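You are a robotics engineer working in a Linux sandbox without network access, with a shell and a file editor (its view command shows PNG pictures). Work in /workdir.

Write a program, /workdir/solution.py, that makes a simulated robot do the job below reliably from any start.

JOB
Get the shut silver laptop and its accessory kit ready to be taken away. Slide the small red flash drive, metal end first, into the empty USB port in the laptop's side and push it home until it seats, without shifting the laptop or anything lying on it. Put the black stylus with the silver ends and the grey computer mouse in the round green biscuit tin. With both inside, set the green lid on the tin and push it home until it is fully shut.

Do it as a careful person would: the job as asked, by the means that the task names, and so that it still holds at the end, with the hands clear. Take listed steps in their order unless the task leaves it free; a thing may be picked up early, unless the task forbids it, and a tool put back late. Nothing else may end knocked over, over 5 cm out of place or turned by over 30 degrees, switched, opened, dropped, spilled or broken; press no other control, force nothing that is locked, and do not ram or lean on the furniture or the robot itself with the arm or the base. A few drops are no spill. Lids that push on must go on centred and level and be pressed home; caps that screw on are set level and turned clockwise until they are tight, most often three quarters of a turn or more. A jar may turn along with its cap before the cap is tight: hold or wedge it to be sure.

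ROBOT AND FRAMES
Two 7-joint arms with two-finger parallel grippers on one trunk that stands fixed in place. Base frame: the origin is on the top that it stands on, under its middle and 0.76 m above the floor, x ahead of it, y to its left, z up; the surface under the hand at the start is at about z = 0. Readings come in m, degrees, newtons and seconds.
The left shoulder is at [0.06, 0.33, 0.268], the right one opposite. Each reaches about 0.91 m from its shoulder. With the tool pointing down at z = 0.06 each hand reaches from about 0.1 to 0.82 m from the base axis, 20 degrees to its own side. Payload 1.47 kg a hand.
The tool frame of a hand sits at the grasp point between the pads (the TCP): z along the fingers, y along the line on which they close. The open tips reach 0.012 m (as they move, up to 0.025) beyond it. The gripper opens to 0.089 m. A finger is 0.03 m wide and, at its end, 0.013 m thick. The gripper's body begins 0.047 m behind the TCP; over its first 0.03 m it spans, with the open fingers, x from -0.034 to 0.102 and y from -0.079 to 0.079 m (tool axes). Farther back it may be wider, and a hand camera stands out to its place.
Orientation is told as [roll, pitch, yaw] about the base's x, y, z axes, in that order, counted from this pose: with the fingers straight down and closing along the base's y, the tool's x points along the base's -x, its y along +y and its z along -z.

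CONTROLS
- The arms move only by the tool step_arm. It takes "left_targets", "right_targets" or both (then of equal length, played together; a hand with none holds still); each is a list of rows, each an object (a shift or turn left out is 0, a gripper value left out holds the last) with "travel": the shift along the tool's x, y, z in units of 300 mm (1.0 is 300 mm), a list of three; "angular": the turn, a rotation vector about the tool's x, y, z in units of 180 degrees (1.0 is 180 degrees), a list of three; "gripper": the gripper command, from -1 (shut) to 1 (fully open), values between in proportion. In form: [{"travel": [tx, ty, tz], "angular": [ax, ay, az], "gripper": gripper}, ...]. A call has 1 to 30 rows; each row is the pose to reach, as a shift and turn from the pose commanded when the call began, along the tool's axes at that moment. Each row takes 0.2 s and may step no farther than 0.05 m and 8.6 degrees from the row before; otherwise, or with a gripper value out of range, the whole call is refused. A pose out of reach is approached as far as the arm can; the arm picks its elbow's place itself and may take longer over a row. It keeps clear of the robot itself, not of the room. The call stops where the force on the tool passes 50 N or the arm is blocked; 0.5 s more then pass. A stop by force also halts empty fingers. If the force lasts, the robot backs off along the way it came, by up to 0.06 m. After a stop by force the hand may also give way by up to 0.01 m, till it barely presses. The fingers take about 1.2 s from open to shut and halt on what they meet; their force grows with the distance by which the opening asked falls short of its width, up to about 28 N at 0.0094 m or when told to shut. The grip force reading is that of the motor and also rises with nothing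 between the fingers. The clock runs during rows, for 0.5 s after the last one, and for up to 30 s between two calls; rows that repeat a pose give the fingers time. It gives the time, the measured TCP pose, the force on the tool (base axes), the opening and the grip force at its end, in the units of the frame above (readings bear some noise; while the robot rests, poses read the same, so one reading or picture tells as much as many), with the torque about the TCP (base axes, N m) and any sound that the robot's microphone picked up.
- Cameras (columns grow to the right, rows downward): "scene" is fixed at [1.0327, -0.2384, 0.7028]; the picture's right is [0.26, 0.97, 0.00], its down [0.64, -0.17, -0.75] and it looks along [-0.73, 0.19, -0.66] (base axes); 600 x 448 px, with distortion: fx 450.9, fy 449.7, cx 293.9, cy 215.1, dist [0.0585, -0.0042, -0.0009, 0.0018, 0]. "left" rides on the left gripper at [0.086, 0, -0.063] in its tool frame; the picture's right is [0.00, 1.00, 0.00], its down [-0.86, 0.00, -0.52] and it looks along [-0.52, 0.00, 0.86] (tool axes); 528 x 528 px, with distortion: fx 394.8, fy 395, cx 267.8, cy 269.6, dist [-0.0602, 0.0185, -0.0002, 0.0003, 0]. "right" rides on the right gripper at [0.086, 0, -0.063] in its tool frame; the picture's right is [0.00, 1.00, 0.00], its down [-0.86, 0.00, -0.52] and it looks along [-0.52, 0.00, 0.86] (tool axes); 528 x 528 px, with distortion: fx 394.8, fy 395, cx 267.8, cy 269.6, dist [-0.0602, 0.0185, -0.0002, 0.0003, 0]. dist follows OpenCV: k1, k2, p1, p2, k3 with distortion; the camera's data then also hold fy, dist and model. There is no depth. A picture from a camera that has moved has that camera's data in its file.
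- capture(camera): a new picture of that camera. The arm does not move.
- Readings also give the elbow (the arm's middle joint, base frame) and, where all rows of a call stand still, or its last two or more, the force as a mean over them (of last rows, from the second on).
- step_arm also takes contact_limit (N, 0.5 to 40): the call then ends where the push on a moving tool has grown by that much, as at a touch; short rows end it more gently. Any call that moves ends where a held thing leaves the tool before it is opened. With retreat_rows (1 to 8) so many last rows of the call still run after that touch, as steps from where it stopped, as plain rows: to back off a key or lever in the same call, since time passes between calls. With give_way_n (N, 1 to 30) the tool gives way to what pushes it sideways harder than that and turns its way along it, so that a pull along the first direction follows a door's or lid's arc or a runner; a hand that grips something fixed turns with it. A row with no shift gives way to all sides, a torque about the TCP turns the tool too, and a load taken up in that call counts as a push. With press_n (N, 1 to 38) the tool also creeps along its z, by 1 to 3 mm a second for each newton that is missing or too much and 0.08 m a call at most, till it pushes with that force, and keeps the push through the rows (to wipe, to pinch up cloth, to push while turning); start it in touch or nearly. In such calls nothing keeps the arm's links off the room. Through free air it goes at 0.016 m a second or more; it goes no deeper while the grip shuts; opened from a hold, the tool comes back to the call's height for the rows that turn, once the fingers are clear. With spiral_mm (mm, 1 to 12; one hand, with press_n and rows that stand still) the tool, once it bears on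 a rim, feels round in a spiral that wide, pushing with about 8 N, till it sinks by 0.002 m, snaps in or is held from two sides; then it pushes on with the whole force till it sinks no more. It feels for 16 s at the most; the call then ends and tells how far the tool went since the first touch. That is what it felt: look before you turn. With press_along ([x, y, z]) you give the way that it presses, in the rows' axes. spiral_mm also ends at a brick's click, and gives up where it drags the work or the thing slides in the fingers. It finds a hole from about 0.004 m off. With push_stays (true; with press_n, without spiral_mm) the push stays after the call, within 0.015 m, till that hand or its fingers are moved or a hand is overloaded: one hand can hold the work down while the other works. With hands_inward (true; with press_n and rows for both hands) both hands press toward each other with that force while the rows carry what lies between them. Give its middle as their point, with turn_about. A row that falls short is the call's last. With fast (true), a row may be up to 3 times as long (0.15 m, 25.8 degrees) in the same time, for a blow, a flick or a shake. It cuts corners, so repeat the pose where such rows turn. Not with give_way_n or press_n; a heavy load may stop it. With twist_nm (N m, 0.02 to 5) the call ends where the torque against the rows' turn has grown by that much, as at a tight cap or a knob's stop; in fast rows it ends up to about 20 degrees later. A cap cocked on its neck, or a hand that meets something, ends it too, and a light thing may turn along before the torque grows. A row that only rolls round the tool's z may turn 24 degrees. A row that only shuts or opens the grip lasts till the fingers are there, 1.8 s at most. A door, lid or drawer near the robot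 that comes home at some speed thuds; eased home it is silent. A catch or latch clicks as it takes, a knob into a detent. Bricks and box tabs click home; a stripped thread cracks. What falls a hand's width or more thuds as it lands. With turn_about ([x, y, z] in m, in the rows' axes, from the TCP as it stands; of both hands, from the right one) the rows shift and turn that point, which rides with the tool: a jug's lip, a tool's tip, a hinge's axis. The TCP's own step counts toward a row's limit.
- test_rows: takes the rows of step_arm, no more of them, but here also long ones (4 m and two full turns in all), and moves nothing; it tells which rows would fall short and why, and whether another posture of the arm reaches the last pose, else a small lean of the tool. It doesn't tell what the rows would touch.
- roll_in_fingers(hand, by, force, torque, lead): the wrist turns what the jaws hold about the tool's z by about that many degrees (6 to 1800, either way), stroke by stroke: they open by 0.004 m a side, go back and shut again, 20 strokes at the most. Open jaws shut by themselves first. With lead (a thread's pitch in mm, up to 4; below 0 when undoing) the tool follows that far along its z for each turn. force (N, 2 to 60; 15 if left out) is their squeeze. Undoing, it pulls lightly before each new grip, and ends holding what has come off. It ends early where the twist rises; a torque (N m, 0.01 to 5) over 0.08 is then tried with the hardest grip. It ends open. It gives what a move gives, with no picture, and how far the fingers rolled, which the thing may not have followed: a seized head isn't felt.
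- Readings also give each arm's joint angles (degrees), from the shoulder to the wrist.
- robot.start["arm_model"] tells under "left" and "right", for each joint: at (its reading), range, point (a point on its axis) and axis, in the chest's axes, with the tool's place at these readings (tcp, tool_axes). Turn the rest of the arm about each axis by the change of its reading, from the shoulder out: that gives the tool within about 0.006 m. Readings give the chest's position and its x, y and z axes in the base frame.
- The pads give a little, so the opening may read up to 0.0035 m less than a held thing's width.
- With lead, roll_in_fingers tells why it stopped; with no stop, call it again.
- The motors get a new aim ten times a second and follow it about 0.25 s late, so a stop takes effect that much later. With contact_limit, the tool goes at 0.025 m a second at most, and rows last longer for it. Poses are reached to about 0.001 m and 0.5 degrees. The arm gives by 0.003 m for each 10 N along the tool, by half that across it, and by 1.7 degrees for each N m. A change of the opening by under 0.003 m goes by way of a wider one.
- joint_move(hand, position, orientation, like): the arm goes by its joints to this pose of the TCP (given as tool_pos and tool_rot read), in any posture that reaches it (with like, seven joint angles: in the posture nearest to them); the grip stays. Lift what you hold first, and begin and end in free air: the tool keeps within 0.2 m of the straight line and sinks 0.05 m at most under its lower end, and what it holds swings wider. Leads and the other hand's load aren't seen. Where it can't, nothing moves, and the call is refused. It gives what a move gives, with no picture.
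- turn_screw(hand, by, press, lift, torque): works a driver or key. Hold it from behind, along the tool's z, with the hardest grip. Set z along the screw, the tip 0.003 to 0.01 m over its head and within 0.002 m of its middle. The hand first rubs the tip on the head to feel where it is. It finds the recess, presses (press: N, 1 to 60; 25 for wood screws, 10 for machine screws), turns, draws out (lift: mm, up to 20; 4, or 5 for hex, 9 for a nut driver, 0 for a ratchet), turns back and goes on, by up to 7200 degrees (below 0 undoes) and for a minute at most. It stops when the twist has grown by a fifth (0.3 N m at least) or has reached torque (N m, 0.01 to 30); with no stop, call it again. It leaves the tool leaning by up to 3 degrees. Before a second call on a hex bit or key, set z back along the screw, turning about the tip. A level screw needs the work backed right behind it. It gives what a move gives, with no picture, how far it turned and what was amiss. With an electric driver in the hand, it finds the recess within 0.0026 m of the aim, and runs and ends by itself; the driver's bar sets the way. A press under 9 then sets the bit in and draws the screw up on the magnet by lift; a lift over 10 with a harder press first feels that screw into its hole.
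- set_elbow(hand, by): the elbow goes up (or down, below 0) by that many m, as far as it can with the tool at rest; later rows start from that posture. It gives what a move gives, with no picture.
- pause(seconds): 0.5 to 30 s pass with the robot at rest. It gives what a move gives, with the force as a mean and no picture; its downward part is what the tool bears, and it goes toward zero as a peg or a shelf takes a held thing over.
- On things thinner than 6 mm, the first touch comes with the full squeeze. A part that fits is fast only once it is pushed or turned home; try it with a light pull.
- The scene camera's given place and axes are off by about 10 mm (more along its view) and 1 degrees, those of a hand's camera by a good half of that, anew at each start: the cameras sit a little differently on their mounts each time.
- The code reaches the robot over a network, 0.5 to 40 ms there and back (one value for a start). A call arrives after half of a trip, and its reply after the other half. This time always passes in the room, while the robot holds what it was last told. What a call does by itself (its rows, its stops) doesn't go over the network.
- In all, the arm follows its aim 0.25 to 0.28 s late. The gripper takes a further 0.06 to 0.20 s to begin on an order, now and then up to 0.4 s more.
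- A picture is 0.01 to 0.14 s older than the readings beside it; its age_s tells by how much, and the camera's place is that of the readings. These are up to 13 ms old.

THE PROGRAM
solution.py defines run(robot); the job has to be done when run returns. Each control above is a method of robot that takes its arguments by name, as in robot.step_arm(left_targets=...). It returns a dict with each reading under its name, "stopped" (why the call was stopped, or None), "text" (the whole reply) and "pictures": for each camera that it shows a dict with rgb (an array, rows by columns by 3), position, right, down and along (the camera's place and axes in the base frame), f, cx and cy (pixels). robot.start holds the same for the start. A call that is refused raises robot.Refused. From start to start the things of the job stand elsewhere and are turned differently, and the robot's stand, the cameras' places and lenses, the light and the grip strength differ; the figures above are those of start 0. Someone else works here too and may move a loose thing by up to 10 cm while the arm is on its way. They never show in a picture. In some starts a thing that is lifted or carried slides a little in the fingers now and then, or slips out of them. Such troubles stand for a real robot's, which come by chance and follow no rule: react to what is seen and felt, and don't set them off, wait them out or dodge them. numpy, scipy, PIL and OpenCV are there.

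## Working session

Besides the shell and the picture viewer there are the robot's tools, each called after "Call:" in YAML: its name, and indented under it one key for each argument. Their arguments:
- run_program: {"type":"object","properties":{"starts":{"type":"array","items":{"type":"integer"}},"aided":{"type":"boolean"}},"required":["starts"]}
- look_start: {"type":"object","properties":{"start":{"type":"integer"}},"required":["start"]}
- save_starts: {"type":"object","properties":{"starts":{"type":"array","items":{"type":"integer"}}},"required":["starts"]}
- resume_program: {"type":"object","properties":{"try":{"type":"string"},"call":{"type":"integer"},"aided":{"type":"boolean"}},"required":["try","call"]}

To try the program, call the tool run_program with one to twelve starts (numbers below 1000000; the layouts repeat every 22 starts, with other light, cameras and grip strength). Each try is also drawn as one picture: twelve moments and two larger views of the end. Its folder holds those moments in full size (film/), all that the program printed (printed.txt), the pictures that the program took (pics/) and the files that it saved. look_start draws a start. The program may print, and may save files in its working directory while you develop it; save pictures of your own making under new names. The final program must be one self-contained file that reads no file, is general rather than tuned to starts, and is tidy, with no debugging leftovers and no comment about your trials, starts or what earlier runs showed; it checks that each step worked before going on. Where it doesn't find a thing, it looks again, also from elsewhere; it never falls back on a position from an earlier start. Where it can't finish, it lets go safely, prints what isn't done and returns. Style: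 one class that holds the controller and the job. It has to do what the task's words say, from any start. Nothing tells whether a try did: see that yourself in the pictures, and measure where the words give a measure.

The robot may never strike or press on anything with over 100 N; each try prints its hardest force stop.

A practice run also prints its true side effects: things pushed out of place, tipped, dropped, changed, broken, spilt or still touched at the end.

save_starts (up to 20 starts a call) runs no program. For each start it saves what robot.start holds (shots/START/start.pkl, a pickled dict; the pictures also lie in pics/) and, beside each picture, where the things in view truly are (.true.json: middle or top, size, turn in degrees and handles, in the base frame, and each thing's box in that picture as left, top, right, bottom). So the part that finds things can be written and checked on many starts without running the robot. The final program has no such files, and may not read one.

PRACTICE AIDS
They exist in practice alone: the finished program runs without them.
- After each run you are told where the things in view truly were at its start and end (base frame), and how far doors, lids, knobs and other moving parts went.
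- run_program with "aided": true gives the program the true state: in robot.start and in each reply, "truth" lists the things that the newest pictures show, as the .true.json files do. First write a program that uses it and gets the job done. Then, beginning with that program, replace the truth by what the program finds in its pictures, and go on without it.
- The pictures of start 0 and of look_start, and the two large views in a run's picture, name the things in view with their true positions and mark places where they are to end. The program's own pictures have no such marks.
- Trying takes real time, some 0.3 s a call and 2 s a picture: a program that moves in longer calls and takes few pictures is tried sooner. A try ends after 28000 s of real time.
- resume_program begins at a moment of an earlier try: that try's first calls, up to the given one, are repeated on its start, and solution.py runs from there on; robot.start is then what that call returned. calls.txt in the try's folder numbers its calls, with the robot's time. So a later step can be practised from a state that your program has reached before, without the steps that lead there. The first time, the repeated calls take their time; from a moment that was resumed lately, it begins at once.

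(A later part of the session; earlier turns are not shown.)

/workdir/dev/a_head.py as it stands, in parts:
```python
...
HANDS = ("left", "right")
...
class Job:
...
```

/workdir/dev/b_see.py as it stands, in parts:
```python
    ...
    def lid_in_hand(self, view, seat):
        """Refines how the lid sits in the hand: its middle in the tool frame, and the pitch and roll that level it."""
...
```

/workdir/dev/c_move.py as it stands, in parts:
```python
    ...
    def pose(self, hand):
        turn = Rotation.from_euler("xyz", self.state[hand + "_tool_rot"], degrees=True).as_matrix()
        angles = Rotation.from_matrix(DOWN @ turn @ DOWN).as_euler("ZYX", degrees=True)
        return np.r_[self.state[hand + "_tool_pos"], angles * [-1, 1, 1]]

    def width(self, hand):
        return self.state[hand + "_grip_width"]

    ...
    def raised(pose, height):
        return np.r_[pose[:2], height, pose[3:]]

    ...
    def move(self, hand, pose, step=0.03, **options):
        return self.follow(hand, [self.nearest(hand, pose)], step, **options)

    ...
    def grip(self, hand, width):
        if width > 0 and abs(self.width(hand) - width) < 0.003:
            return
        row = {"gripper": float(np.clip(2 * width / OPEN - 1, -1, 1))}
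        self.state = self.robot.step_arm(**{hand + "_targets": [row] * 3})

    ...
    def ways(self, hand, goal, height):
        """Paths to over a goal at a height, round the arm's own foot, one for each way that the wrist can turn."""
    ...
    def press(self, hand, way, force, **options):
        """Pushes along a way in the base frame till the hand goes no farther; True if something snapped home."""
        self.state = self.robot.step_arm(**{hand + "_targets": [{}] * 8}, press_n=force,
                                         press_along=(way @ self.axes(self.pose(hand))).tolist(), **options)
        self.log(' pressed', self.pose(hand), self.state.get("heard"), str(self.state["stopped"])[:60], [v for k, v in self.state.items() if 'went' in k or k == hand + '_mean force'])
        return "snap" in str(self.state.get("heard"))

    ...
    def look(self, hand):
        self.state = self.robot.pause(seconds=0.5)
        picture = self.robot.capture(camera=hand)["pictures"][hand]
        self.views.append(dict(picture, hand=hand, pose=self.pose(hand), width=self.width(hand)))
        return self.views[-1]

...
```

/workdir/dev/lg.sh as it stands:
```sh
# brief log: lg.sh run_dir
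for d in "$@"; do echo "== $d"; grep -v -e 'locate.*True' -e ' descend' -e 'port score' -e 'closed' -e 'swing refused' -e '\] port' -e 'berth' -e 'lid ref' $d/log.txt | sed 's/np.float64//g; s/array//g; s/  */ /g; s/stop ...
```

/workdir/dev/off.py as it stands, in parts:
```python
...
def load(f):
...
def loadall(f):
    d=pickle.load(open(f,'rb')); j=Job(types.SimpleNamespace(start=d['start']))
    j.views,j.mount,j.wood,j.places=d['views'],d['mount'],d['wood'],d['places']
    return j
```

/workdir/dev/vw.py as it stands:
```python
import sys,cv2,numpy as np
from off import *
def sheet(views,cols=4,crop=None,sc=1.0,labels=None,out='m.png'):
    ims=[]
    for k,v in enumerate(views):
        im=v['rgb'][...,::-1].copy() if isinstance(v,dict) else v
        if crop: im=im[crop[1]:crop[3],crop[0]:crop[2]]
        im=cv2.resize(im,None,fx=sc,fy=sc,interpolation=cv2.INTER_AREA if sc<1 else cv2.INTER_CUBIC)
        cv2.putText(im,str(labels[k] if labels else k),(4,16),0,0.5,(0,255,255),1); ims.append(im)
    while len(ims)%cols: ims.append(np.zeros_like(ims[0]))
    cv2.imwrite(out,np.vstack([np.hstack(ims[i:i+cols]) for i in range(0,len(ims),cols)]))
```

View /workdir/dev/m.png

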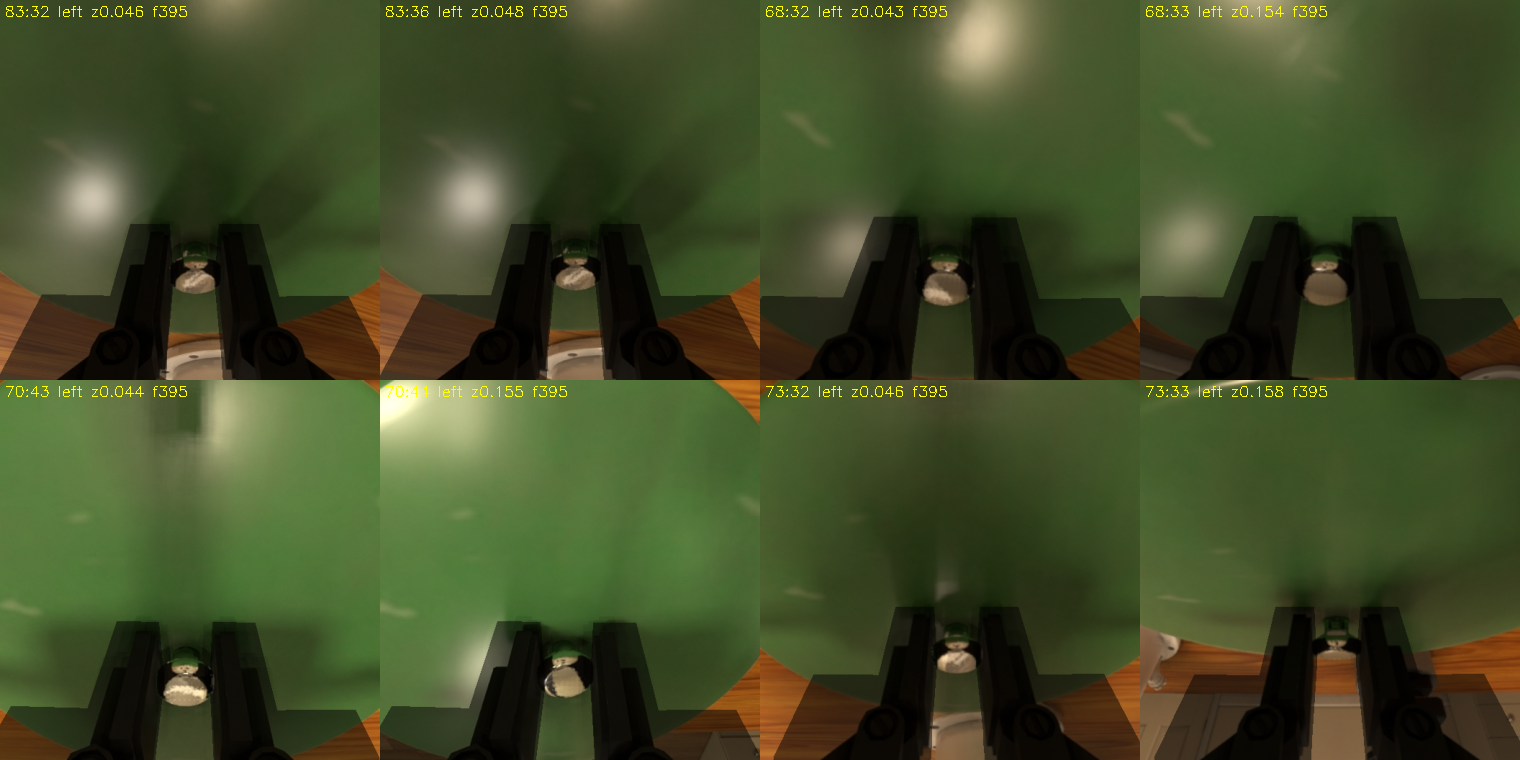

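```bash
cd /workdir; for s in 66 67 68 70 73 75 79; do sh dev/lg.sh runs/018_start$s | sed '/approach lid/,$d' | grep -v -e pressed -e depth | cut -c1-120; done; grep -n 'closed lid' runs/018_start*/log.txt | sed 's/  */ /g'; awk '$2>280 && $2<292' runs/018_start73/calls.txt
```

```text
== runs/018_start66
[106] approach drive right (-0.013, 0, 0, 0) ((0.19), (0.0), (0.037)) [ 17. -11. -2. 122. -1. 69. -165.]
[139] at port: slide 0.1065 -1.1491 [-0.0003 -0.0002 -0.001 0.0222 -0.2 -0.1 ]
[139] set down drive True 0.0147
[140] stop right [ 0.6566 -0.1668 0.0267 95. 0. -0.1 ] TOUCH
[156] approach drive right (-0.013, 0, 0, 0) ((0.48), (3.4), (0.202)) [21. 30. -8. 69. 4. 81. 98.]
[166] stop right [ 0.6569 -0.1672 0.0249 95.1 0. 0. ] TOUCH
[173] at port: slide -0.2413 -0.3520 [ 0.0005 -0. -0.0006 0.1222 0. -0.2 ]
[193] approach stylus right (0, 180, 12, 0) ((0.0), (0.0), (0.148)) [ 13. 5. -5. 108. 3. 56. -14.]
[220] lowered -0.0009 0.0091
[232] in tin stylus 1.0 [ 0.039 -0.014 48. ]
[242] approach mouse left (0, 0, 12, 0) ((0.13), (1.5), (0.043)) [ 77. -2. 6. 114. 13. 64. -71.]
[268] stop left [ 0.2792 -0.0839 0.032 47.9 12. 0.1 ] TOUCH
[268] lowered -0.0002 0.0627
[277] in tin mouse 0.94 [-0.014 -0.002 48. ]
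== runs/018_start67
[104] approach drive right (-0.013, 0, 0, 0) ((0.19), (0.0), (0.146)) [ 16. -14. -13. 124. -3. 70. -176.]
[136] at port: slide -0.6949 1.1251 [-0.0004 0.0014 -0.0009 0.0005 -0.1 0. ]
[136] set down drive True 0.0147
[152] approach drive right (-0.013, 0, 0, 0) ((0.19), (0.0), (0.311)) [ 8. 25. -2. 76. 1. 78. 91.]
[170] at port: slide 0.2616 -0.3543 [-0. 0.0006 -0.0001 0.2005 -0. 0.1 ]
[193] approach stylus right (0, 180, 12, 0) ((0.0), (0.0), (0.263)) [-52. -24. 18. 135. 16. 59. -42.]
[224] lowered -0.0024 0.009
[238] in tin stylus 1.0 [ 0.024 -0.033 12. ]
[259] approach mouse right (0.012, 180, 12, 0) ((0.2), (0.3), (0.224)) [-74. -46. 12. 146. 1. 88. 135.]
[293] stop right [ 0.199 -0.1114 0.0328 -171.9 12.3 0. ] TOUCH
[293] lowered 0.0002 0.0631
[306] in tin mouse 0.98 [-0.001 0.011 12. ]
== runs/018_start68
[110] approach drive left (-0.013, 0, 0, 0) ((0.23), (0.4), (0.017)) [ 34. 12. 8. 96. -2. 73. -138.]
[136] at port: slide -0.3682 -0.0291 [ 0.0013 -0.0004 0.0006 -0.2176 0. 0.1 ]
[161] approach stylus right (0, 180, 12, 0) ((0.0), (0.0), (0.109)) [ 7. -14. 9. 126. 15. 68. -88.]
[189] lowered -0.0017 0.0096
[199] in tin stylus 1.0 [ 0.024 0.036 124. ]
[213] approach mouse left (0, 0, 12, 0) ((0.02), (0.2), (0.131)) [ 80. -2. 4. 115. 9. 58. -42.]
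[241] stop left [ 0.2825 0.0676 0.0334 117.5 11.8 -0.2 ] TOUCH
[241] lowered -0.0003 0.0628
[254] in tin mouse 0.98 [ 0.003 -0.016 120. ]
== runs/018_start70
[114] approach drive right (-0.013, 0, 0, 0) ((0.25), (0.7), (0.083)) [ 16. -4. 11. 114. 0. 70. -153.]
[146] at port: slide -0.2410 -2.3839 [-0.0004 0.0004 -0.0005 -0.3193 -0.3 -0.2 ]
[146] set down drive True 0.0146
[148] stop right [ 0.6574 -0.0647 0.0272 94.7 -0.4 -0.2 ] TOUCH
[164] approach drive right (-0.013, 0, 0, 0) ((0.19), (0.0), (0.287)) [ 27. 41. -7. 52. 4. 87. 107.]
[181] at port: slide 0.1297 0.1481 [-0.0001 0.0003 -0.0007 0.2807 -0. 0. ]
[207] approach stylus left (0.04, 0, 25, -7) ((1.51), (0.0), (0.008)) [ 37. -23. -5. 137. 27. 61. -70.]
[236] approach stylus left (0.04, 0, 25, -7) ((2.11), (0.0), (0.007)) [ 38. -23. -5. 137. 26. 60. -69.]
[264] approach stylus left (0.04, 0, 38, 0) ((2.15), (0.0), (0.005)) [ 39. -32. -9. 149. 38. 47. -80.]
[285] stop left [ 0.1876 0.0335 0.145 61.3 13. -11.8 ] the held thing left the tool; the commanded pose is now the None
[289] set down stylus False 0.0001
[296] in tin stylus 1.0 [-0.043 -0.006 76. ]
[312] approach mouse right (0, 0, 12, 0) ((0.06), (0.7), (0.162)) [ 26. -26. -15. 137. -13. 57. 27.]
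[339] stop right [ 0.2223 0.0043 0.0332 -113. 12.2 0. ] TOUCH
[339] lowered 9.9999e-05 0.063
[352] in tin mouse 0.92 [ 0.015 0.013 68. ]
== runs/018_start73
[108] approach drive left (-0.013, 0, 0, 0) ((0.19), (0.0), (0.047)) [ 44. 11. 4. 96. -1. 73. -131.]
[135] at port: slide 0.4146 -0.4744 [-0.0013 -0.0014 -0.0014 -0.0852 0.1 -0.2 ]
[160] approach stylus right (0, 0, 12, 0) ((0.0), (0.0), (0.171)) [ 21. -1. 5. 113. -12. 64. 70.]
[188] lowered 0.0012 0.0094
[199] in tin stylus 1.0 [0.01 0.036 8. ]
[216] approach mouse left (0, 0, 25, 0) ((0.55), (2.7), (0.176)) [ 88. 8. 16. 105. -29. 67. 93.]
[244] stop left [ 0.2663 0.0607 0.0332 171.7 24.9 -0.2 ] TOUCH
[244] lowered 0.0001 0.0629
[257] in tin mouse 0.93 [ 0.028 -0.019 176. ]
== runs/018_start75
[116] approach drive right (-0.013, 0, 0, 0) ((0.2), (0.1), (0.095)) [ 42. -12. -11. 123. -2. 70. -148.]
[149] at port: slide -0.3703 1.5411 [ 0.0003 -0.0005 0.0002 0.0575 -0.4 0.2 ]
[149] set down drive True 0.0148
[151] stop right [ 0.607 -0.0629 0.0255 95. -0.3 0.1 ] TOUCH
[166] approach drive right (-0.013, 0, 0, 0) ((0.24), (0.6), (0.247)) [ 26. 27. -0. 73. 0. 79. 111.]
[184] at port: slide -0.1189 0.2754 [-0. 0.0004 -0.0003 -0.2425 0. 0.1 ]
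[205] approach stylus right (0, 0, 12, 0) ((0.0), (0.0), (0.248)) [ 15. 7. 5. 104. -13. 66. 73.]
[234] lowered -0.0009 0.0094
[243] in tin stylus 1.0 [ 0.005 0.039 16. ]
[260] approach mouse left (0.012, 0, 25, 0) ((1.67), (14.0), (0.05)) [ 54. -12. 33. 130. 16. 37. -18.]
[287] lowered -0.0013 0.0635
[300] in tin mouse 1.0 [ 0.027 -0.01 176. ]
== runs/018_start79
[111] approach drive left (-0.013, 0, 0, 0) ((0.19), (0.0), (0.022)) [ 9. 0. 23. 110. -0. 70. -148.]
[138] at port: slide -0.3177 0.0959 [-0.0007 -0.0011 -0.0019 -0.0218 0.1 0.1 ]
[168] approach stylus left (0, 0, 12, 0) ((0.0), (0.0), (0.039)) [ 42. -31. 16. 138. 21. 74. -99.]
[193] stop left [ 0.3362 0.192 0.0623 75. 12.3 12.2 ] TOUCH
[196] lowered -0.0014 0.009
[207] in tin stylus 1.0 [ 0.03 -0.024 76. ]
[230] approach mouse right (0, 0, 25, 0) ((0.33), (0.1), (0.214)) [ 60. -45. -12. 145. 1. 102. -156.]
[258] stop right [ 0.2776 0.2236 0.0395 -44.7 24.8 0.3 ] TOUCH
[259] stop right [ 0.2776 0.2245 0.0333 -44.7 25.1 0.2 ] TOUCH
[259] lowered 9.9999e-05 0.0626
[268] in tin mouse 0.9 [ -0.03 0.015 136. ]
runs/018_start66/log.txt:60:[308] closed lid 0.0208 [ 0.2804 0.2088 0.0458 150. -0.1 0.1 ]
runs/018_start67/log.txt:58:[337] closed lid 0.0207 [ 0.2802 0.108 0.0448 150. -0.1 0. ]
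runs/018_start68/log.txt:50:[277] closed lid 0.0209 [ 0.281 0.41 0.0434 -149.8 0. 0. ]
runs/018_start68/log.txt:81:[371] closed lid 0.0201 [ 0.2795 0.4077 0.0448 -149.7 0.3 0.1 ]
runs/018_start70/log.txt:73:[382] closed lid 0.0211 [ 0.2807 0.3107 0.0445 -179.8 0.2 -0.2 ]
runs/018_start73/log.txt:53:[285] closed lid 0.021 [ 0.2334 0.3612 0.0462 179.9 -12.1 0. ]
runs/018_start75/log.txt:64:[325] closed lid 0.0212 [ 0.2335 0.3089 0.0472 -180. -11.6 0. ]
runs/018_start79/log.txt:58:[296] closed lid 0.0207 [ 0.281 0.509 0.0437 -150. 0. 0. ]
runs/018_start83/log.txt:49:[283] closed lid 0.0213 [ 0.2333 0.4619 0.0461 -150.1 -11.6 -0.1 ]
runs/018_start83/log.txt:59:[329] closed lid 0.0214 [ 0.2359 0.4617 0.0476 -150.1 -11.8 0. ]
runs/018_start83/log.txt:69:[376] closed lid 0.0211 [ 0.2366 0.4621 0.0464 -150.4 -11.8 -0.5 ]
runs/018_start83/log.txt:79:[426] closed lid 0.021 [ 0.237 0.4615 0.0465 -150.3 -12.1 0.1 ]
160 280.7 s step_arm
161 282.9 s step_arm
162 284.7 s step_arm
163 285.8 s pause
164 285.8 s capture
165 285.9 s test_rows
166 290.0 s step_arm
167 290.8 s step_arm
168 291.8 s pause
169 291.8 s capture
```

```bash
cd /workdir/dev; cat > mkx.sh <<'E'
# mkx.sh experiment.py : solution = class + experiment
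cd /workdir/dev; cat a_head.py b_see.py c_move.py d_job.py > ../solution.py
cat >> ../solution.py <<'F'

    def log(self, *a):
        np.set_printoptions(precision=4, suppress=True, linewidth=200)
        print(f"[{self.state['time']:.0f}]", *a, file=self.logfile, flush=True)


def resume(robot, run):
    import pickle, types
    d = pickle.load(open(f'/workdir/runs/{run}/all.pkl', 'rb'))
    j = Job(types.SimpleNamespace(start=d['start']))
    j.robot, j.state = robot, robot.start
    j.mount, j.wood, j.places = d['mount'], d['wood'], d['places']
    j.logfile = open('log.txt', 'w')
    return j


def keep(j):
    import pickle
    pickle.dump(dict(views=[{k: v for k, v in w.items() if k != 'mask'} for w in j.views], mount=j.mount, wood=j.wood, places=j.places,
                     start={'arm_model': {h: {'point': [np.r_[j.shoulder[h], 0]]} for h in HANDS}}), open('all.pkl', 'wb'))

F
cat $1 >> ../solution.py; python3 -m py_compile ../solution.py
E
cat > x1.py <<'E'
def run(robot):
    j = resume(robot, '018_start73'); h = 'left'
    seat = np.array([0.0034, 0, 0.0304, -12, 0])
    def see(t):
        v = j.look(h); j.log(t, j.pose(h), j.width(h), j.state['left_ft_force'], j.state['left_torque']); j.lid_in_hand(v, seat)
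    p = j.pose(h); see('closed')
    j.move(h, j.raised(p, p[2] + 0.01), 0.002); see('1cm')
    j.move(h, j.raised(p, 0.10)); see('0.10')
    j.move(h, j.raised(p, 0.175)); see('0.175')
    for _ in range(2):
        j.state = robot.pause(seconds=5); see('wait')
    way = next(j.ways(h, np.array([0.2429, 0.0774, 0.175, 180, -12, 0]), 0.175))
    for w in way[1::2]:
        j.move(h, w); see('way')
    keep(j)
E
sh mkx.sh x1.py
```

```text
(no output)
```

Call:
resume_program:
  try: "018_start73"
  call: 163

```text
start 73: the program ran to its end; ended at 314 s after 26 calls; force stops 0; side effects: tin/cap is still touched; picture: runs/019_start73/film.png
truly, at the start (base frame, m): stylus middle [0.523, -0.151, 0.005], turned -39.0 degrees; tin top [0.24, 0.078, 0.004], turned 101.0 degrees; computer mouse middle [0.032, -0.205, 0.019], turned 70.0 degrees; biscuit tin middle [0.24, 0.078, 0.043], turned 101.0 degrees; kitchen scale tare button middle [0.453, 0.185, 0.06], slid to -0.0 (shut 0.0, open 0.002); kitchen scale middle [0.539, 0.24, 0.053], turned -90.0 degrees; notebook middle [0.54, 0.24, 0.037], turned 0.0 degrees; laptop lid middle [0.498, 0.2, 0.014], turned to -0.0 degrees (shut 0.0, open 105.0); notebook middle [0.54, 0.24, 0.025], turned 0.0 degrees; laptop middle [0.5, 0.2, 0.007], turned -85.0 degrees; flash drive middle [0.436, -0.07, 0.004], turned -90.0 degrees; lid middle [0.23, 0.36, 0.017], turned -90.0 degrees; memory card middle [0.292, -0.265, 0.001], turned -20.0 degrees; stylus stand middle [0.525, -0.26, 0.025], turned -90.0 degrees; mug middle [0.43, -0.36, 0.053], turned 115.0 degrees; pencil middle [0.619, -0.294, 0.089], turned -9.0 degrees
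truly, at the end (base frame, m): stylus middle [0.25, 0.118, 0.008], turned 9.0 degrees; computer mouse middle [0.27, 0.059, 0.023], turned 85.0 degrees; biscuit tin middle [0.24, 0.078, 0.043], turned 101.0 degrees; lid middle [0.243, 0.075, 0.144], turned -91.0 degrees; kitchen scale tare button middle [0.453, 0.185, 0.06], slid to -0.0 (shut 0.0, open 0.002); laptop lid middle [0.498, 0.2, 0.014], turned to -0.0 degrees (shut 0.0, open 105.0); laptop middle [0.5, 0.2, 0.007], turned -85.0 degrees; kitchen scale middle [0.539, 0.24, 0.053], turned -90.0 degrees; notebook middle [0.54, 0.24, 0.037], turned 0.0 degrees; memory card middle [0.575, 0.048, 0.009], turned 5.0 degrees; memory card middle [0.292, -0.265, 0.001], turned -20.0 degrees; flash drive middle [0.604, 0.032, 0.009], turned 5.0 degrees
truly, parts that move: kitchen scale tare button slides from 0 (shut) to 2 (open) mm: -0 at the start, -0 to -0 on the way, -0 at the end; laptop lid turns from 0 (shut) to 105 (open) degrees: -0 at the start, -0 to -0 on the way, -0 at the end; kitchen timer dial turns from 0 (shut) to 355 (open) degrees: 0 at the start, 0 to 0 on the way, 0 at the end
```

```bash
cd /workdir/dev; sed 's/np.float64//g; s/  */ /g' ../runs/019_start73/log.txt | cut -c1-150; python3 - <<'E'
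from vw import *
j=loadall('../runs/019_start73/all.pkl')
sheet(j.views[:10],5,None,0.6)
E
```

```text
[287] closed [ 0.2334 0.3616 0.0462 -180. -12. -0.1 ] 0.021 [-0.3, 0.3, 0.6] [-0.03, 0.04, -0.11]
[287] lid fit [ 3.6275 -0.5174 30.3841 -11.8126 -0.0587] 47 0.07637559722443478
[290] 1cm [ 0.2326 0.3616 0.0548 -180. -12. -0.1 ] 0.021 [0.3, -0.4, -1.4] [0.0, -0.05, -0.01]
[290] lid fit [ 3.7047 0.4185 30.2398 -11.7002 -0.3333] 45 0.06744871513059068
[292] 0.10 [ 0.2331 0.3621 0.1029 -180. -12. -0.1 ] 0.021 [0.5, 0.4, -1.1] [0.03, -0.03, -0.02]
[294] 0.175 [ 0.2341 0.3602 0.1734 -180. -12. -0.1 ] 0.021 [0.6, 0.3, -2.2] [0.0, -0.02, -0.04]
[301] wait [ 0.2341 0.3601 0.1734 -180. -12. -0.1 ] 0.021 [-0.8, -0.2, -1.1] [0.02, 0.0, 0.02]
[307] wait [ 0.2341 0.3601 0.1734 -180. -12. -0.1 ] 0.021 [0.1, -0.8, -1.2] [0.01, 0.02, 0.0]
[309] way [ 0.2645 0.3209 0.1738 -179.9 -12.1 0.1 ] 0.021 [0.3, 0.1, -1.8] [0.01, -0.03, 0.01]
[312] way [ 0.2857 0.2071 0.1751 -179.9 -12.1 0.1 ] 0.021 [-0.6, -0.7, -1.1] [-0.03, 0.01, -0.03]
[314] way [ 0.2433 0.0746 0.1763 -180. -12. -0.1 ] 0.021 [0.7, 0.3, -1.8] [0.0, 0.0, 0.0]
```

View /workdir/dev/m.png

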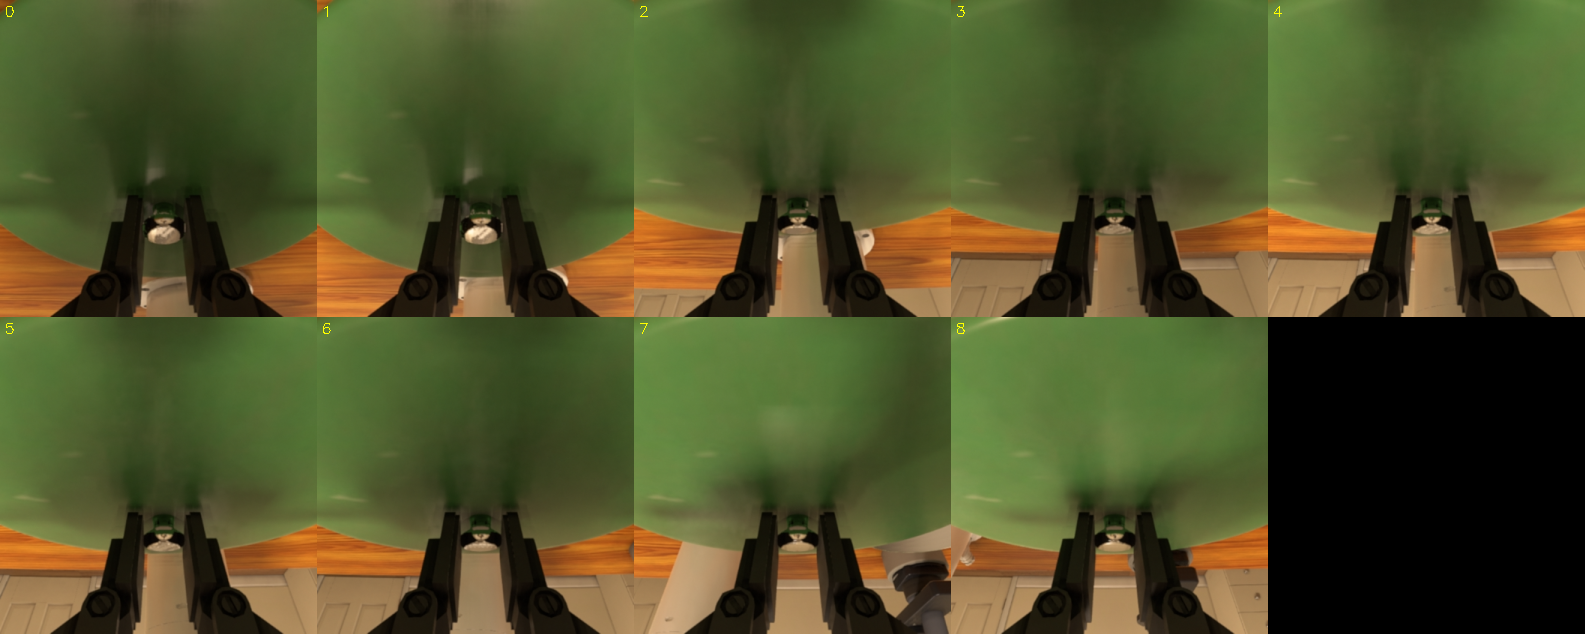

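```bash
cd /workdir/dev; cat > x1.py <<'E'
def run(robot):
    j = resume(robot, '018_start73'); h = 'left'
    seat = np.array([0.0034, 0, 0.0304, -12, 0])
    def see(t):
        v = j.look(h); j.log(t, j.pose(h), j.width(h), j.state['left_ft_force'], j.state['left_torque']); j.lid_in_hand(v, seat)
    p = j.pose(h); see('closed')
    j.move(h, j.raised(p, p[2] + 0.008), 0.002); see('1cm')
    q = p + [0.03, 0, 0.015, 0, 0, 0]
    j.move(h, q); see('out')
    j.move(h, j.raised(q, 0.10)); see('0.10')
    j.move(h, j.raised(q, 0.175)); see('0.175')
    for z in (0.175, 0.14, 0.11, 0.08):
        j.move(h, j.raised(q, z))
        j.move(h, j.raised(p - [0.005, 0, 0, 0, 0, 0], z), 0.002, contact_limit=2.0); j.log('probe', z, j.pose(h))
        j.move(h, j.raised(q, z))
    see('after')
    keep(j)
E
sh mkx.sh x1.py
```

```text
(no output)
```

Call:
resume_program:
  try: "018_start73"
  call: 163

```text
start 73: the program ran to its end; ended at 319 s after 28 calls; force stops 0; side effects: tin/cap is still touched; picture: runs/020_start73/film.png
truly, at the start (base frame, m): stylus middle [0.523, -0.151, 0.005], turned -39.0 degrees; tin top [0.24, 0.078, 0.004], turned 101.0 degrees; computer mouse middle [0.032, -0.205, 0.019], turned 70.0 degrees; biscuit tin middle [0.24, 0.078, 0.043], turned 101.0 degrees; kitchen scale tare button middle [0.453, 0.185, 0.06], slid to -0.0 (shut 0.0, open 0.002); kitchen scale middle [0.539, 0.24, 0.053], turned -90.0 degrees; notebook middle [0.54, 0.24, 0.037], turned 0.0 degrees; laptop lid middle [0.498, 0.2, 0.014], turned to -0.0 degrees (shut 0.0, open 105.0); notebook middle [0.54, 0.24, 0.025], turned 0.0 degrees; laptop middle [0.5, 0.2, 0.007], turned -85.0 degrees; flash drive middle [0.436, -0.07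, 0.004], turned -90.0 degrees; lid middle [0.23, 0.36, 0.017], turned -90.0 degrees; memory card middle [0.292, -0.265, 0.001], turned -20.0 degrees; stylus stand middle [0.525, -0.26, 0.025], turned -90.0 degrees; mug middle [0.43, -0.36, 0.053], turned 115.0 degrees; pencil middle [0.619, -0.294, 0.089], turned -9.0 degrees
truly, at the end (base frame, m): stylus middle [0.25, 0.118, 0.008], turned 9.0 degrees; tin top [0.24, 0.078, 0.004], turned 101.0 degrees; computer mouse middle [0.27, 0.059, 0.023], turned 85.0 degrees; biscuit tin middle [0.24, 0.078, 0.043], turned 101.0 degrees; lid middle [0.259, 0.361, 0.05], turned -90.0 degrees; kitchen scale tare button middle [0.453, 0.185, 0.06], slid to -0.0 (shut 0.0, open 0.002); laptop lid middle [0.498, 0.2, 0.014], turned to -0.0 degrees (shut 0.0, open 105.0); kitchen scale middle [0.539, 0.24, 0.053], turned -90.0 degrees; laptop middle [0.5, 0.2, 0.007], turned -85.0 degrees; notebook middle [0.54, 0.24, 0.037], turned 0.0 degrees; charging plug middle [0.4, 0.626, 0.004], turned 180.0 degrees; charging cord middle [0.323, 0.684, 0.002]; memory card middle [0.575, 0.048, 0.009], turned 5.0 degrees
truly, parts that move: kitchen scale tare button slides from 0 (shut) to 2 (open) mm: -0 at the start, -0 to -0 on the way, -0 at the end; laptop lid turns from 0 (shut) to 105 (open) degrees: -0 at the start, -0 to -0 on the way, -0 at the end
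```

```bash
cd /workdir/dev; sed 's/np.float64//g; s/  */ /g' ../runs/020_start73/log.txt | cut -c1-150
```

```text
[287] closed [ 0.2334 0.3616 0.0462 -180. -12. -0.1 ] 0.021 [-0.4, 0.6, 1.1] [0.16, 0.02, 0.15]
[287] lid fit [ 3.5404 -0.0164 30.4181 -11.693 -0.161 ] 40 0.06840412097761964
[289] 1cm [ 0.2332 0.3618 0.0536 -180. -12. -0.1 ] 0.021 [0.8, -0.1, -0.5] [0.01, -0.02, -0.01]
[289] lid fit [ 2.8777 -0.4687 30.7078 -11.7074 -0.0087] 44 0.07323433953806299
[291] out [ 0.2622 0.3615 0.0616 -180. -12. -0.1 ] 0.021 [0.4, 0.5, -1.8] [-0.01, 0.01, -0.01]
[291] lid fit [ 3.067 -1.4105 30.6832 -11.8449 0.1387] 48 0.06047667619660492
[294] 0.10 [ 0.2631 0.3608 0.0995 -180. -12. -0.1 ] 0.021 [-0.8, -0.1, -1.0] [0.02, 0.01, -0.04]
[294] lid fit [ 3.3208 -0.3562 30.3124 -12.0089 -0.0747] 35 0.04599010495457536
[296] 0.175 [ 0.2645 0.3619 0.1747 -180. -12. -0.1 ] 0.021 [-0.7, -0.1, -2.0] [-0.03, -0.01, 0.0]
[296] lid fit [ 3.547 -0.4575 30.7715 -11.8279 -0.0571] 35 0.06596101008823207
[301] stop left [ 0.2305 0.3611 0.1762 -179.9 -11.9 -0.1 ] stopped in row 18 (left hand): the force on the tool changed by as much as was asked; the N
[301] probe 0.175 [ 0.2305 0.3611 0.1762 -179.9 -11.9 -0.1 ]
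[307] stop left [ 0.2304 0.3619 0.1403 -180. -12. -0.1 ] stopped in row 18 (left hand): the force on the tool changed by as much as was asked; the Non
[307] probe 0.14 [ 0.2304 0.3619 0.1403 -180. -12. -0.1 ]
[312] stop left [ 0.2411 0.3628 0.1095 -180. -12. -0.1 ] stopped in row 14 (left hand): the force on the tool changed by as much as was asked; the Non
[312] probe 0.11 [ 0.2411 0.3628 0.1095 -180. -12. -0.1 ]
[317] stop left [ 0.241 0.3619 0.0811 -179.9 -12. -0.1 ] stopped in row 13 (left hand): the force on the tool changed by as much as was asked; the Non
[317] probe 0.08 [ 0.241 0.3619 0.0811 -179.9 -12. -0.1 ]
[319] after [ 0.2623 0.3614 0.0792 -180. -12. -0.1 ] 0.021 [0.2, -0.4, -1.8] [0.01, 0.01, -0.01]
[319] lid fit [ 3.6157 -0.5992 30.3994 -12.1111 0.0382] 36 0.07620263218314444
```

```bash
cd /workdir/dev; cat > x1.py <<'E'
def run(robot):
    j = resume(robot, '018_start68'); h = 'left'
    j.log(j.pose(h), j.width(h))
    for f in (8, 12, 15, 18, 21, 24, 28, 32):
        s = j.press(h, -UP, float(f))
        j.log(f, s, j.pose(h)[2])
E
sh mkx.sh x1.py
```

```text
(no output)
```

Call:
resume_program:
  try: "018_start68"
  call: 168

```text
start 68: the program ran to its end; ended at 307 s after 8 calls; force stops 0; side effects: tin/cap is still touched; picture: runs/021_start68/film.png
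truly, at the start (base frame, m): stylus middle [0.438, -0.164, 0.005], turned 97.0 degrees; tin top [0.281, 0.082, 0.004], turned -87.0 degrees; computer mouse middle [0.087, -0.175, 0.019], turned 151.0 degrees; biscuit tin middle [0.281, 0.082, 0.043], turned -87.0 degrees; mug middle [0.48, -0.31, 0.053], turned 115.0 degrees; memory card middle [0.342, -0.215, 0.001], turned -20.0 degrees; stylus stand middle [0.575, -0.21, 0.025], turned -90.0 degrees; pencil middle [0.669, -0.244, 0.089], turned -9.0 degrees; flash drive middle [0.486, -0.02, 0.004], turned -90.0 degrees; coaster middle [0.487, -0.326, 0.003], turned -90.0 degrees; pen middle [0.683, -0.272, 0.075], turned 49.0 degrees; kitchen scale tare button middle [0.503, 0.235, 0.06], slid to -0.0 (shut 0.0, open 0.002); marker pen middle [0.697, -0.233, 0.072], turned 37.0 degrees; pen middle [0.719, -0.228, 0.075], turned -132.0 degrees; stylus middle [0.262, -0.31, 0.005], turned -82.0 degrees; pen middle [0.709, -0.276, 0.075], turned 111.0 degrees
truly, at the end (base frame, m): stylus middle [0.306, 0.118, 0.01], turned 125.0 degrees; tin top [0.282, 0.082, 0.004], turned -87.0 degrees; biscuit tin middle [0.282, 0.082, 0.043], turned -87.0 degrees; lid middle [0.282, 0.081, 0.089], turned -90.0 degrees; kitchen scale tare button middle [0.503, 0.235, 0.06], slid to -0.0 (shut 0.0, open 0.002); memory card middle [0.342, -0.215, 0.001], turned -20.0 degrees; laptop lid middle [0.548, 0.25, 0.014], turned to -0.0 degrees (shut 0.0, open 105.0); laptop middle [0.55, 0.25, 0.007], turned -85.0 degrees; memory card middle [0.625, 0.098, 0.009], turned 5.0 degrees; kitchen scale middle [0.589, 0.29, 0.053], turned -90.0 degrees; notebook middle [0.59, 0.29, 0.037], turned 0.0 degrees; notebook middle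 [0.59, 0.29, 0.025], turned 0.0 degrees; flash drive middle [0.654, 0.082, 0.009], turned 5.0 degrees; stylus middle [0.262, -0.31, 0.005], turned -82.0 degrees; stylus stand middle [0.575, -0.21, 0.025], turned -90.0 degrees
truly, parts that move: kitchen scale tare button slides from 0 (shut) to 2 (open) mm: -0 at the start, -0 to -0 on the way, -0 at the end; laptop lid turns from 0 (shut) to 105 (open) degrees: -0 at the start, -0 to -0 on the way, -0 at the end
```

```bash
cd /workdir/dev; sed 's/np.float64//g; s/  */ /g' ../runs/021_start68/log.txt | cut -c1-150; grep -A12 'approach stylus' ../runs/018_start70/log.txt | sed 's/np.float64//g; s/  */ /g' | cut -c1-150 | head -32
```

```text
[290] [ 0.2825 0.083 0.1142 -149.6 -0.2 0.2 ] 0.0456
[292] pressed [ 0.2832 0.0823 0.1138 -149.5 -0.1 0.2 ] None None [[-1.3, 1.38, 7.79]]
[292] 8 False 0.1138
[294] pressed [ 0.2833 0.082 0.1136 -149.5 -0.1 0.3 ] None None [[-1.95, 2.22, 11.91]]
[294] 12 False 0.1136
[296] pressed [ 0.2835 0.0818 0.1135 -149.5 -0.1 0.4 ] None None [[-2.68, 2.98, 14.9]]
[296] 15 False 0.1135
[298] pressed [ 0.2836 0.0819 0.1135 -149.5 -0.1 0.3 ] None None [[-3.65, 2.97, 17.81]]
[298] 18 False 0.1135
[300] pressed [ 0.2838 0.0816 0.1133 -149.5 -0.1 0.5 ] None None [[-4.47, 3.58, 20.87]]
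[300] 21 False 0.1133
[302] pressed [ 0.284 0.0814 0.1132 -149.5 -0.1 0.6 ] None None [[-5.07, 3.29, 23.63]]
[302] 24 False 0.1132
[304] pressed [ 0.2841 0.0809 0.113 -149.5 -0.1 0.8 ] None None [[-6.57, 4.63, 27.69]]
[304] 28 False 0.113
[307] pressed [ 0.2842 0.0808 0.113 -149.5 0. 0.8 ] None None [[-6.89, 5.51, 31.52]]
[307] 32 False 0.113
[207] approach stylus left (0.04, 0, 25, -7) ((1.51), (0.0), (0.008)) [ 37. -23. -5. 137. 27. 61. -70.]
[209] locate stylus True [ 0.3404 0.0103 91.4501] 0.81/0.54 0.62/0.62
[209] descend stylus shift [-1.1088 5.3058 0. 0.3716 0. 0. ]
[218] locate stylus True [ 0.3408 0.0046 91.7196] 0.84/0.79 0.62/0.83
[218] descend stylus shift [ 0.1399 -5.6575 0. 0.2694 0. 0. ]
[228] locate stylus True [ 0.3407 0.0052 91.9342] 0.87/0.87 0.62/0.88
[236] approach stylus left (0.04, 0, 25, -7) ((2.11), (0.0), (0.007)) [ 38. -23. -5. 137. 26. 60. -69.]
[238] locate stylus True [ 0.3404 0.0106 91.3894] 0.82/0.57 0.62/0.64
[238] descend stylus shift [ 0.1824 5.3786 0. -0.5448 0. 0. ]
[246] locate stylus True [ 0.3407 0.0044 91.8492] 0.83/0.75 0.62/0.76
[246] descend stylus shift [-0.1884 -6.2417 0. 0.4598 0. 0. ]
[256] locate stylus True [ 0.3412 0.0053 91.2832] 0.93/0.76 0.62/0.76
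[264] approach stylus left (0.04, 0, 38, 0) ((2.15), (0.0), (0.005)) [ 39. -32. -9. 149. 38. 47. -80.]
[267] locate stylus True [ 0.3409 0.0123 91.4432] 0.92/0.66 0.62/0.71
[267] descend stylus shift [-0.5003 7.0337 0. 0.16 0. 0. ]
[275] locate stylus True [ 0.3404 0.0147 90.971 ] 0.82/0.76 0.62/0.81
[275] descend stylus shift [-0.0123 2.349 -0. -0.4722 0. 0. ]
[277] closed stylus 0.0065 [ 0.3388 0.0675 0.0299 91.2 38. 0. ]
[277] berth stylus 1.0 ((0.33182302877625625), array([ 0.1892, 0.0319, 0.0778, 421.2 , 13. , -12. ]))
[284] locate tin True [ 0.2086 -0.0073 0.0002] 0.47/0.51 0.62/0.51
[285] stop left [ 0.1876 0.0335 0.145 61.3 13. -11.8 ] stopped in row 1 (left hand): the held thing left the tool; the commanded pose is now the None
[285] berth stylus 1.0 ((0.27385850123322064), array([ 0.1899, 0.0315, 0.0778, 421.2 , 13. , -12. ]))
[289] set down stylus False 0.0001
[296] locate tin True [ 0.2078 -0.0068 -0. ] 0.99/1.00 0.62/1.00
[296] in tin stylus 1.0 [-0.043 -0.006 76. ]
```

```bash
cd /workdir/dev; cat > x1.py <<'E'
def run(robot):
    j = resume(robot, '018_start68'); h = 'left'
    j.log(j.pose(h), j.width(h))
    j.move(h, j.raised(j.pose(h), j.pose(h)[2] + 0.003)); j.grip(h, 0.0); j.log(j.pose(h), j.width(h), j.state.get('heard'))
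    for f in (4, 8, 12, 16, 22):
        s = j.press(h, -UP, float(f))
        j.log(f, s, j.pose(h)[2])
        if s: return
    for r in (0.001, 0.002, 0.003):
        rows = [{"travel": [r * np.cos(a) / 0.3, r * np.sin(a) / 0.3, 0]} for a in np.linspace(0, 2 * np.pi, 12)] + [{}] * 2
        j.state = robot.step_arm(left_targets=rows, press_n=12.0)
        j.log('wiggle', r, j.pose(h), j.state.get('heard'), j.state['stopped'])
        if j.state.get('heard'): return
E
sh mkx.sh x1.py
```

```text
(no output)
```

Call:
resume_program:
  try: "018_start68"
  call: 168

```text
start 68: the program ran to its end; ended at 313 s after 10 calls; force stops 0; side effects: tin/cap is still touched; picture: runs/022_start68/film.png
truly, at the start (base frame, m): stylus middle [0.438, -0.164, 0.005], turned 97.0 degrees; tin top [0.281, 0.082, 0.004], turned -87.0 degrees; computer mouse middle [0.087, -0.175, 0.019], turned 151.0 degrees; biscuit tin middle [0.281, 0.082, 0.043], turned -87.0 degrees; mug middle [0.48, -0.31, 0.053], turned 115.0 degrees; memory card middle [0.342, -0.215, 0.001], turned -20.0 degrees; stylus stand middle [0.575, -0.21, 0.025], turned -90.0 degrees; pencil middle [0.669, -0.244, 0.089], turned -9.0 degrees; flash drive middle [0.486, -0.02, 0.004], turned -90.0 degrees; coaster middle [0.487, -0.326, 0.003], turned -90.0 degrees; pen middle [0.683, -0.272, 0.075], turned 49.0 degrees; kitchen scale tare button middle [0.503, 0.235, 0.06], slid to -0.0 (shut 0.0, open 0.002); marker pen middle [0.697, -0.233, 0.072], turned 37.0 degrees; pen middle [0.719, -0.228, 0.075], turned -132.0 degrees; stylus middle [0.262, -0.31, 0.005], turned -82.0 degrees; pen middle [0.709, -0.276, 0.075], turned 111.0 degrees
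truly, at the end (base frame, m): biscuit tin middle [0.283, 0.081, 0.043], turned -87.0 degrees; lid middle [0.283, 0.08, 0.089], turned -90.0 degrees; kitchen scale tare button middle [0.503, 0.235, 0.06], slid to -0.0 (shut 0.0, open 0.002); memory card middle [0.342, -0.215, 0.001], turned -20.0 degrees; laptop lid middle [0.548, 0.25, 0.014], turned to -0.0 degrees (shut 0.0, open 105.0); laptop middle [0.55, 0.25, 0.007], turned -85.0 degrees; memory card middle [0.625, 0.098, 0.009], turned 5.0 degrees; kitchen scale middle [0.589, 0.29, 0.053], turned -90.0 degrees; notebook middle [0.59, 0.29, 0.037], turned 0.0 degrees; notebook middle [0.59, 0.29, 0.025], turned 0.0 degrees; flash drive middle [0.654, 0.082, 0.009], turned 5.0 degrees; stylus middle [0.262, -0.31, 0.005], turned -82.0 degrees; stylus stand middle [0.575, -0.21, 0.025], turned -90.0 degrees
truly, parts that move: kitchen scale tare button slides from 0 (shut) to 2 (open) mm: -0 at the start, -0 to -0 on the way, -0 at the end; laptop lid turns from 0 (shut) to 105 (open) degrees: -0 at the start, -0 to -0 on the way, -0 at the end
```

```bash
cd /workdir/dev; sed 's/np.float64//g; s/  */ /g' ../runs/022_start68/log.txt | cut -c1-150
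```

```text
[290] [ 0.2825 0.083 0.1142 -149.6 -0.2 0.2 ] 0.0456
[292] [ 0.2828 0.0828 0.1162 -149.6 -0.2 0.2 ] 0.0208 None
[294] pressed [ 0.2828 0.0828 0.1162 -149.6 -0.2 0.2 ] None None [[-1.33, 1.21, 4.06]]
[294] 4 False 0.1162
[296] pressed [ 0.2829 0.0827 0.1161 -149.6 -0.2 0.2 ] None None [[-2.93, 2.66, 7.85]]
[296] 8 False 0.1161
[298] pressed [ 0.283 0.0826 0.1161 -149.5 -0.2 0.2 ] None None [[-4.42, 3.96, 11.99]]
[298] 12 False 0.1161
[300] pressed [ 0.2832 0.0824 0.1161 -149.5 -0.2 0.3 ] None None [[-6.17, 5.47, 16.34]]
[300] 16 False 0.1161
[303] pressed [ 0.2834 0.0822 0.1161 -149.6 -0.2 0.2 ] None None [[-8.12, 5.24, 22.0]]
[303] 22 False 0.1161
[306] wiggle 0.001 [ 0.2835 0.0822 0.1161 -149.6 -0.2 0.2 ] None None
[309] wiggle 0.002 [ 0.2836 0.0821 0.1159 -149.6 -0.2 0. ] None None
[313] wiggle 0.003 [ 0.2848 0.0815 0.1158 -149.7 -0.1 -0.1 ] None None
```

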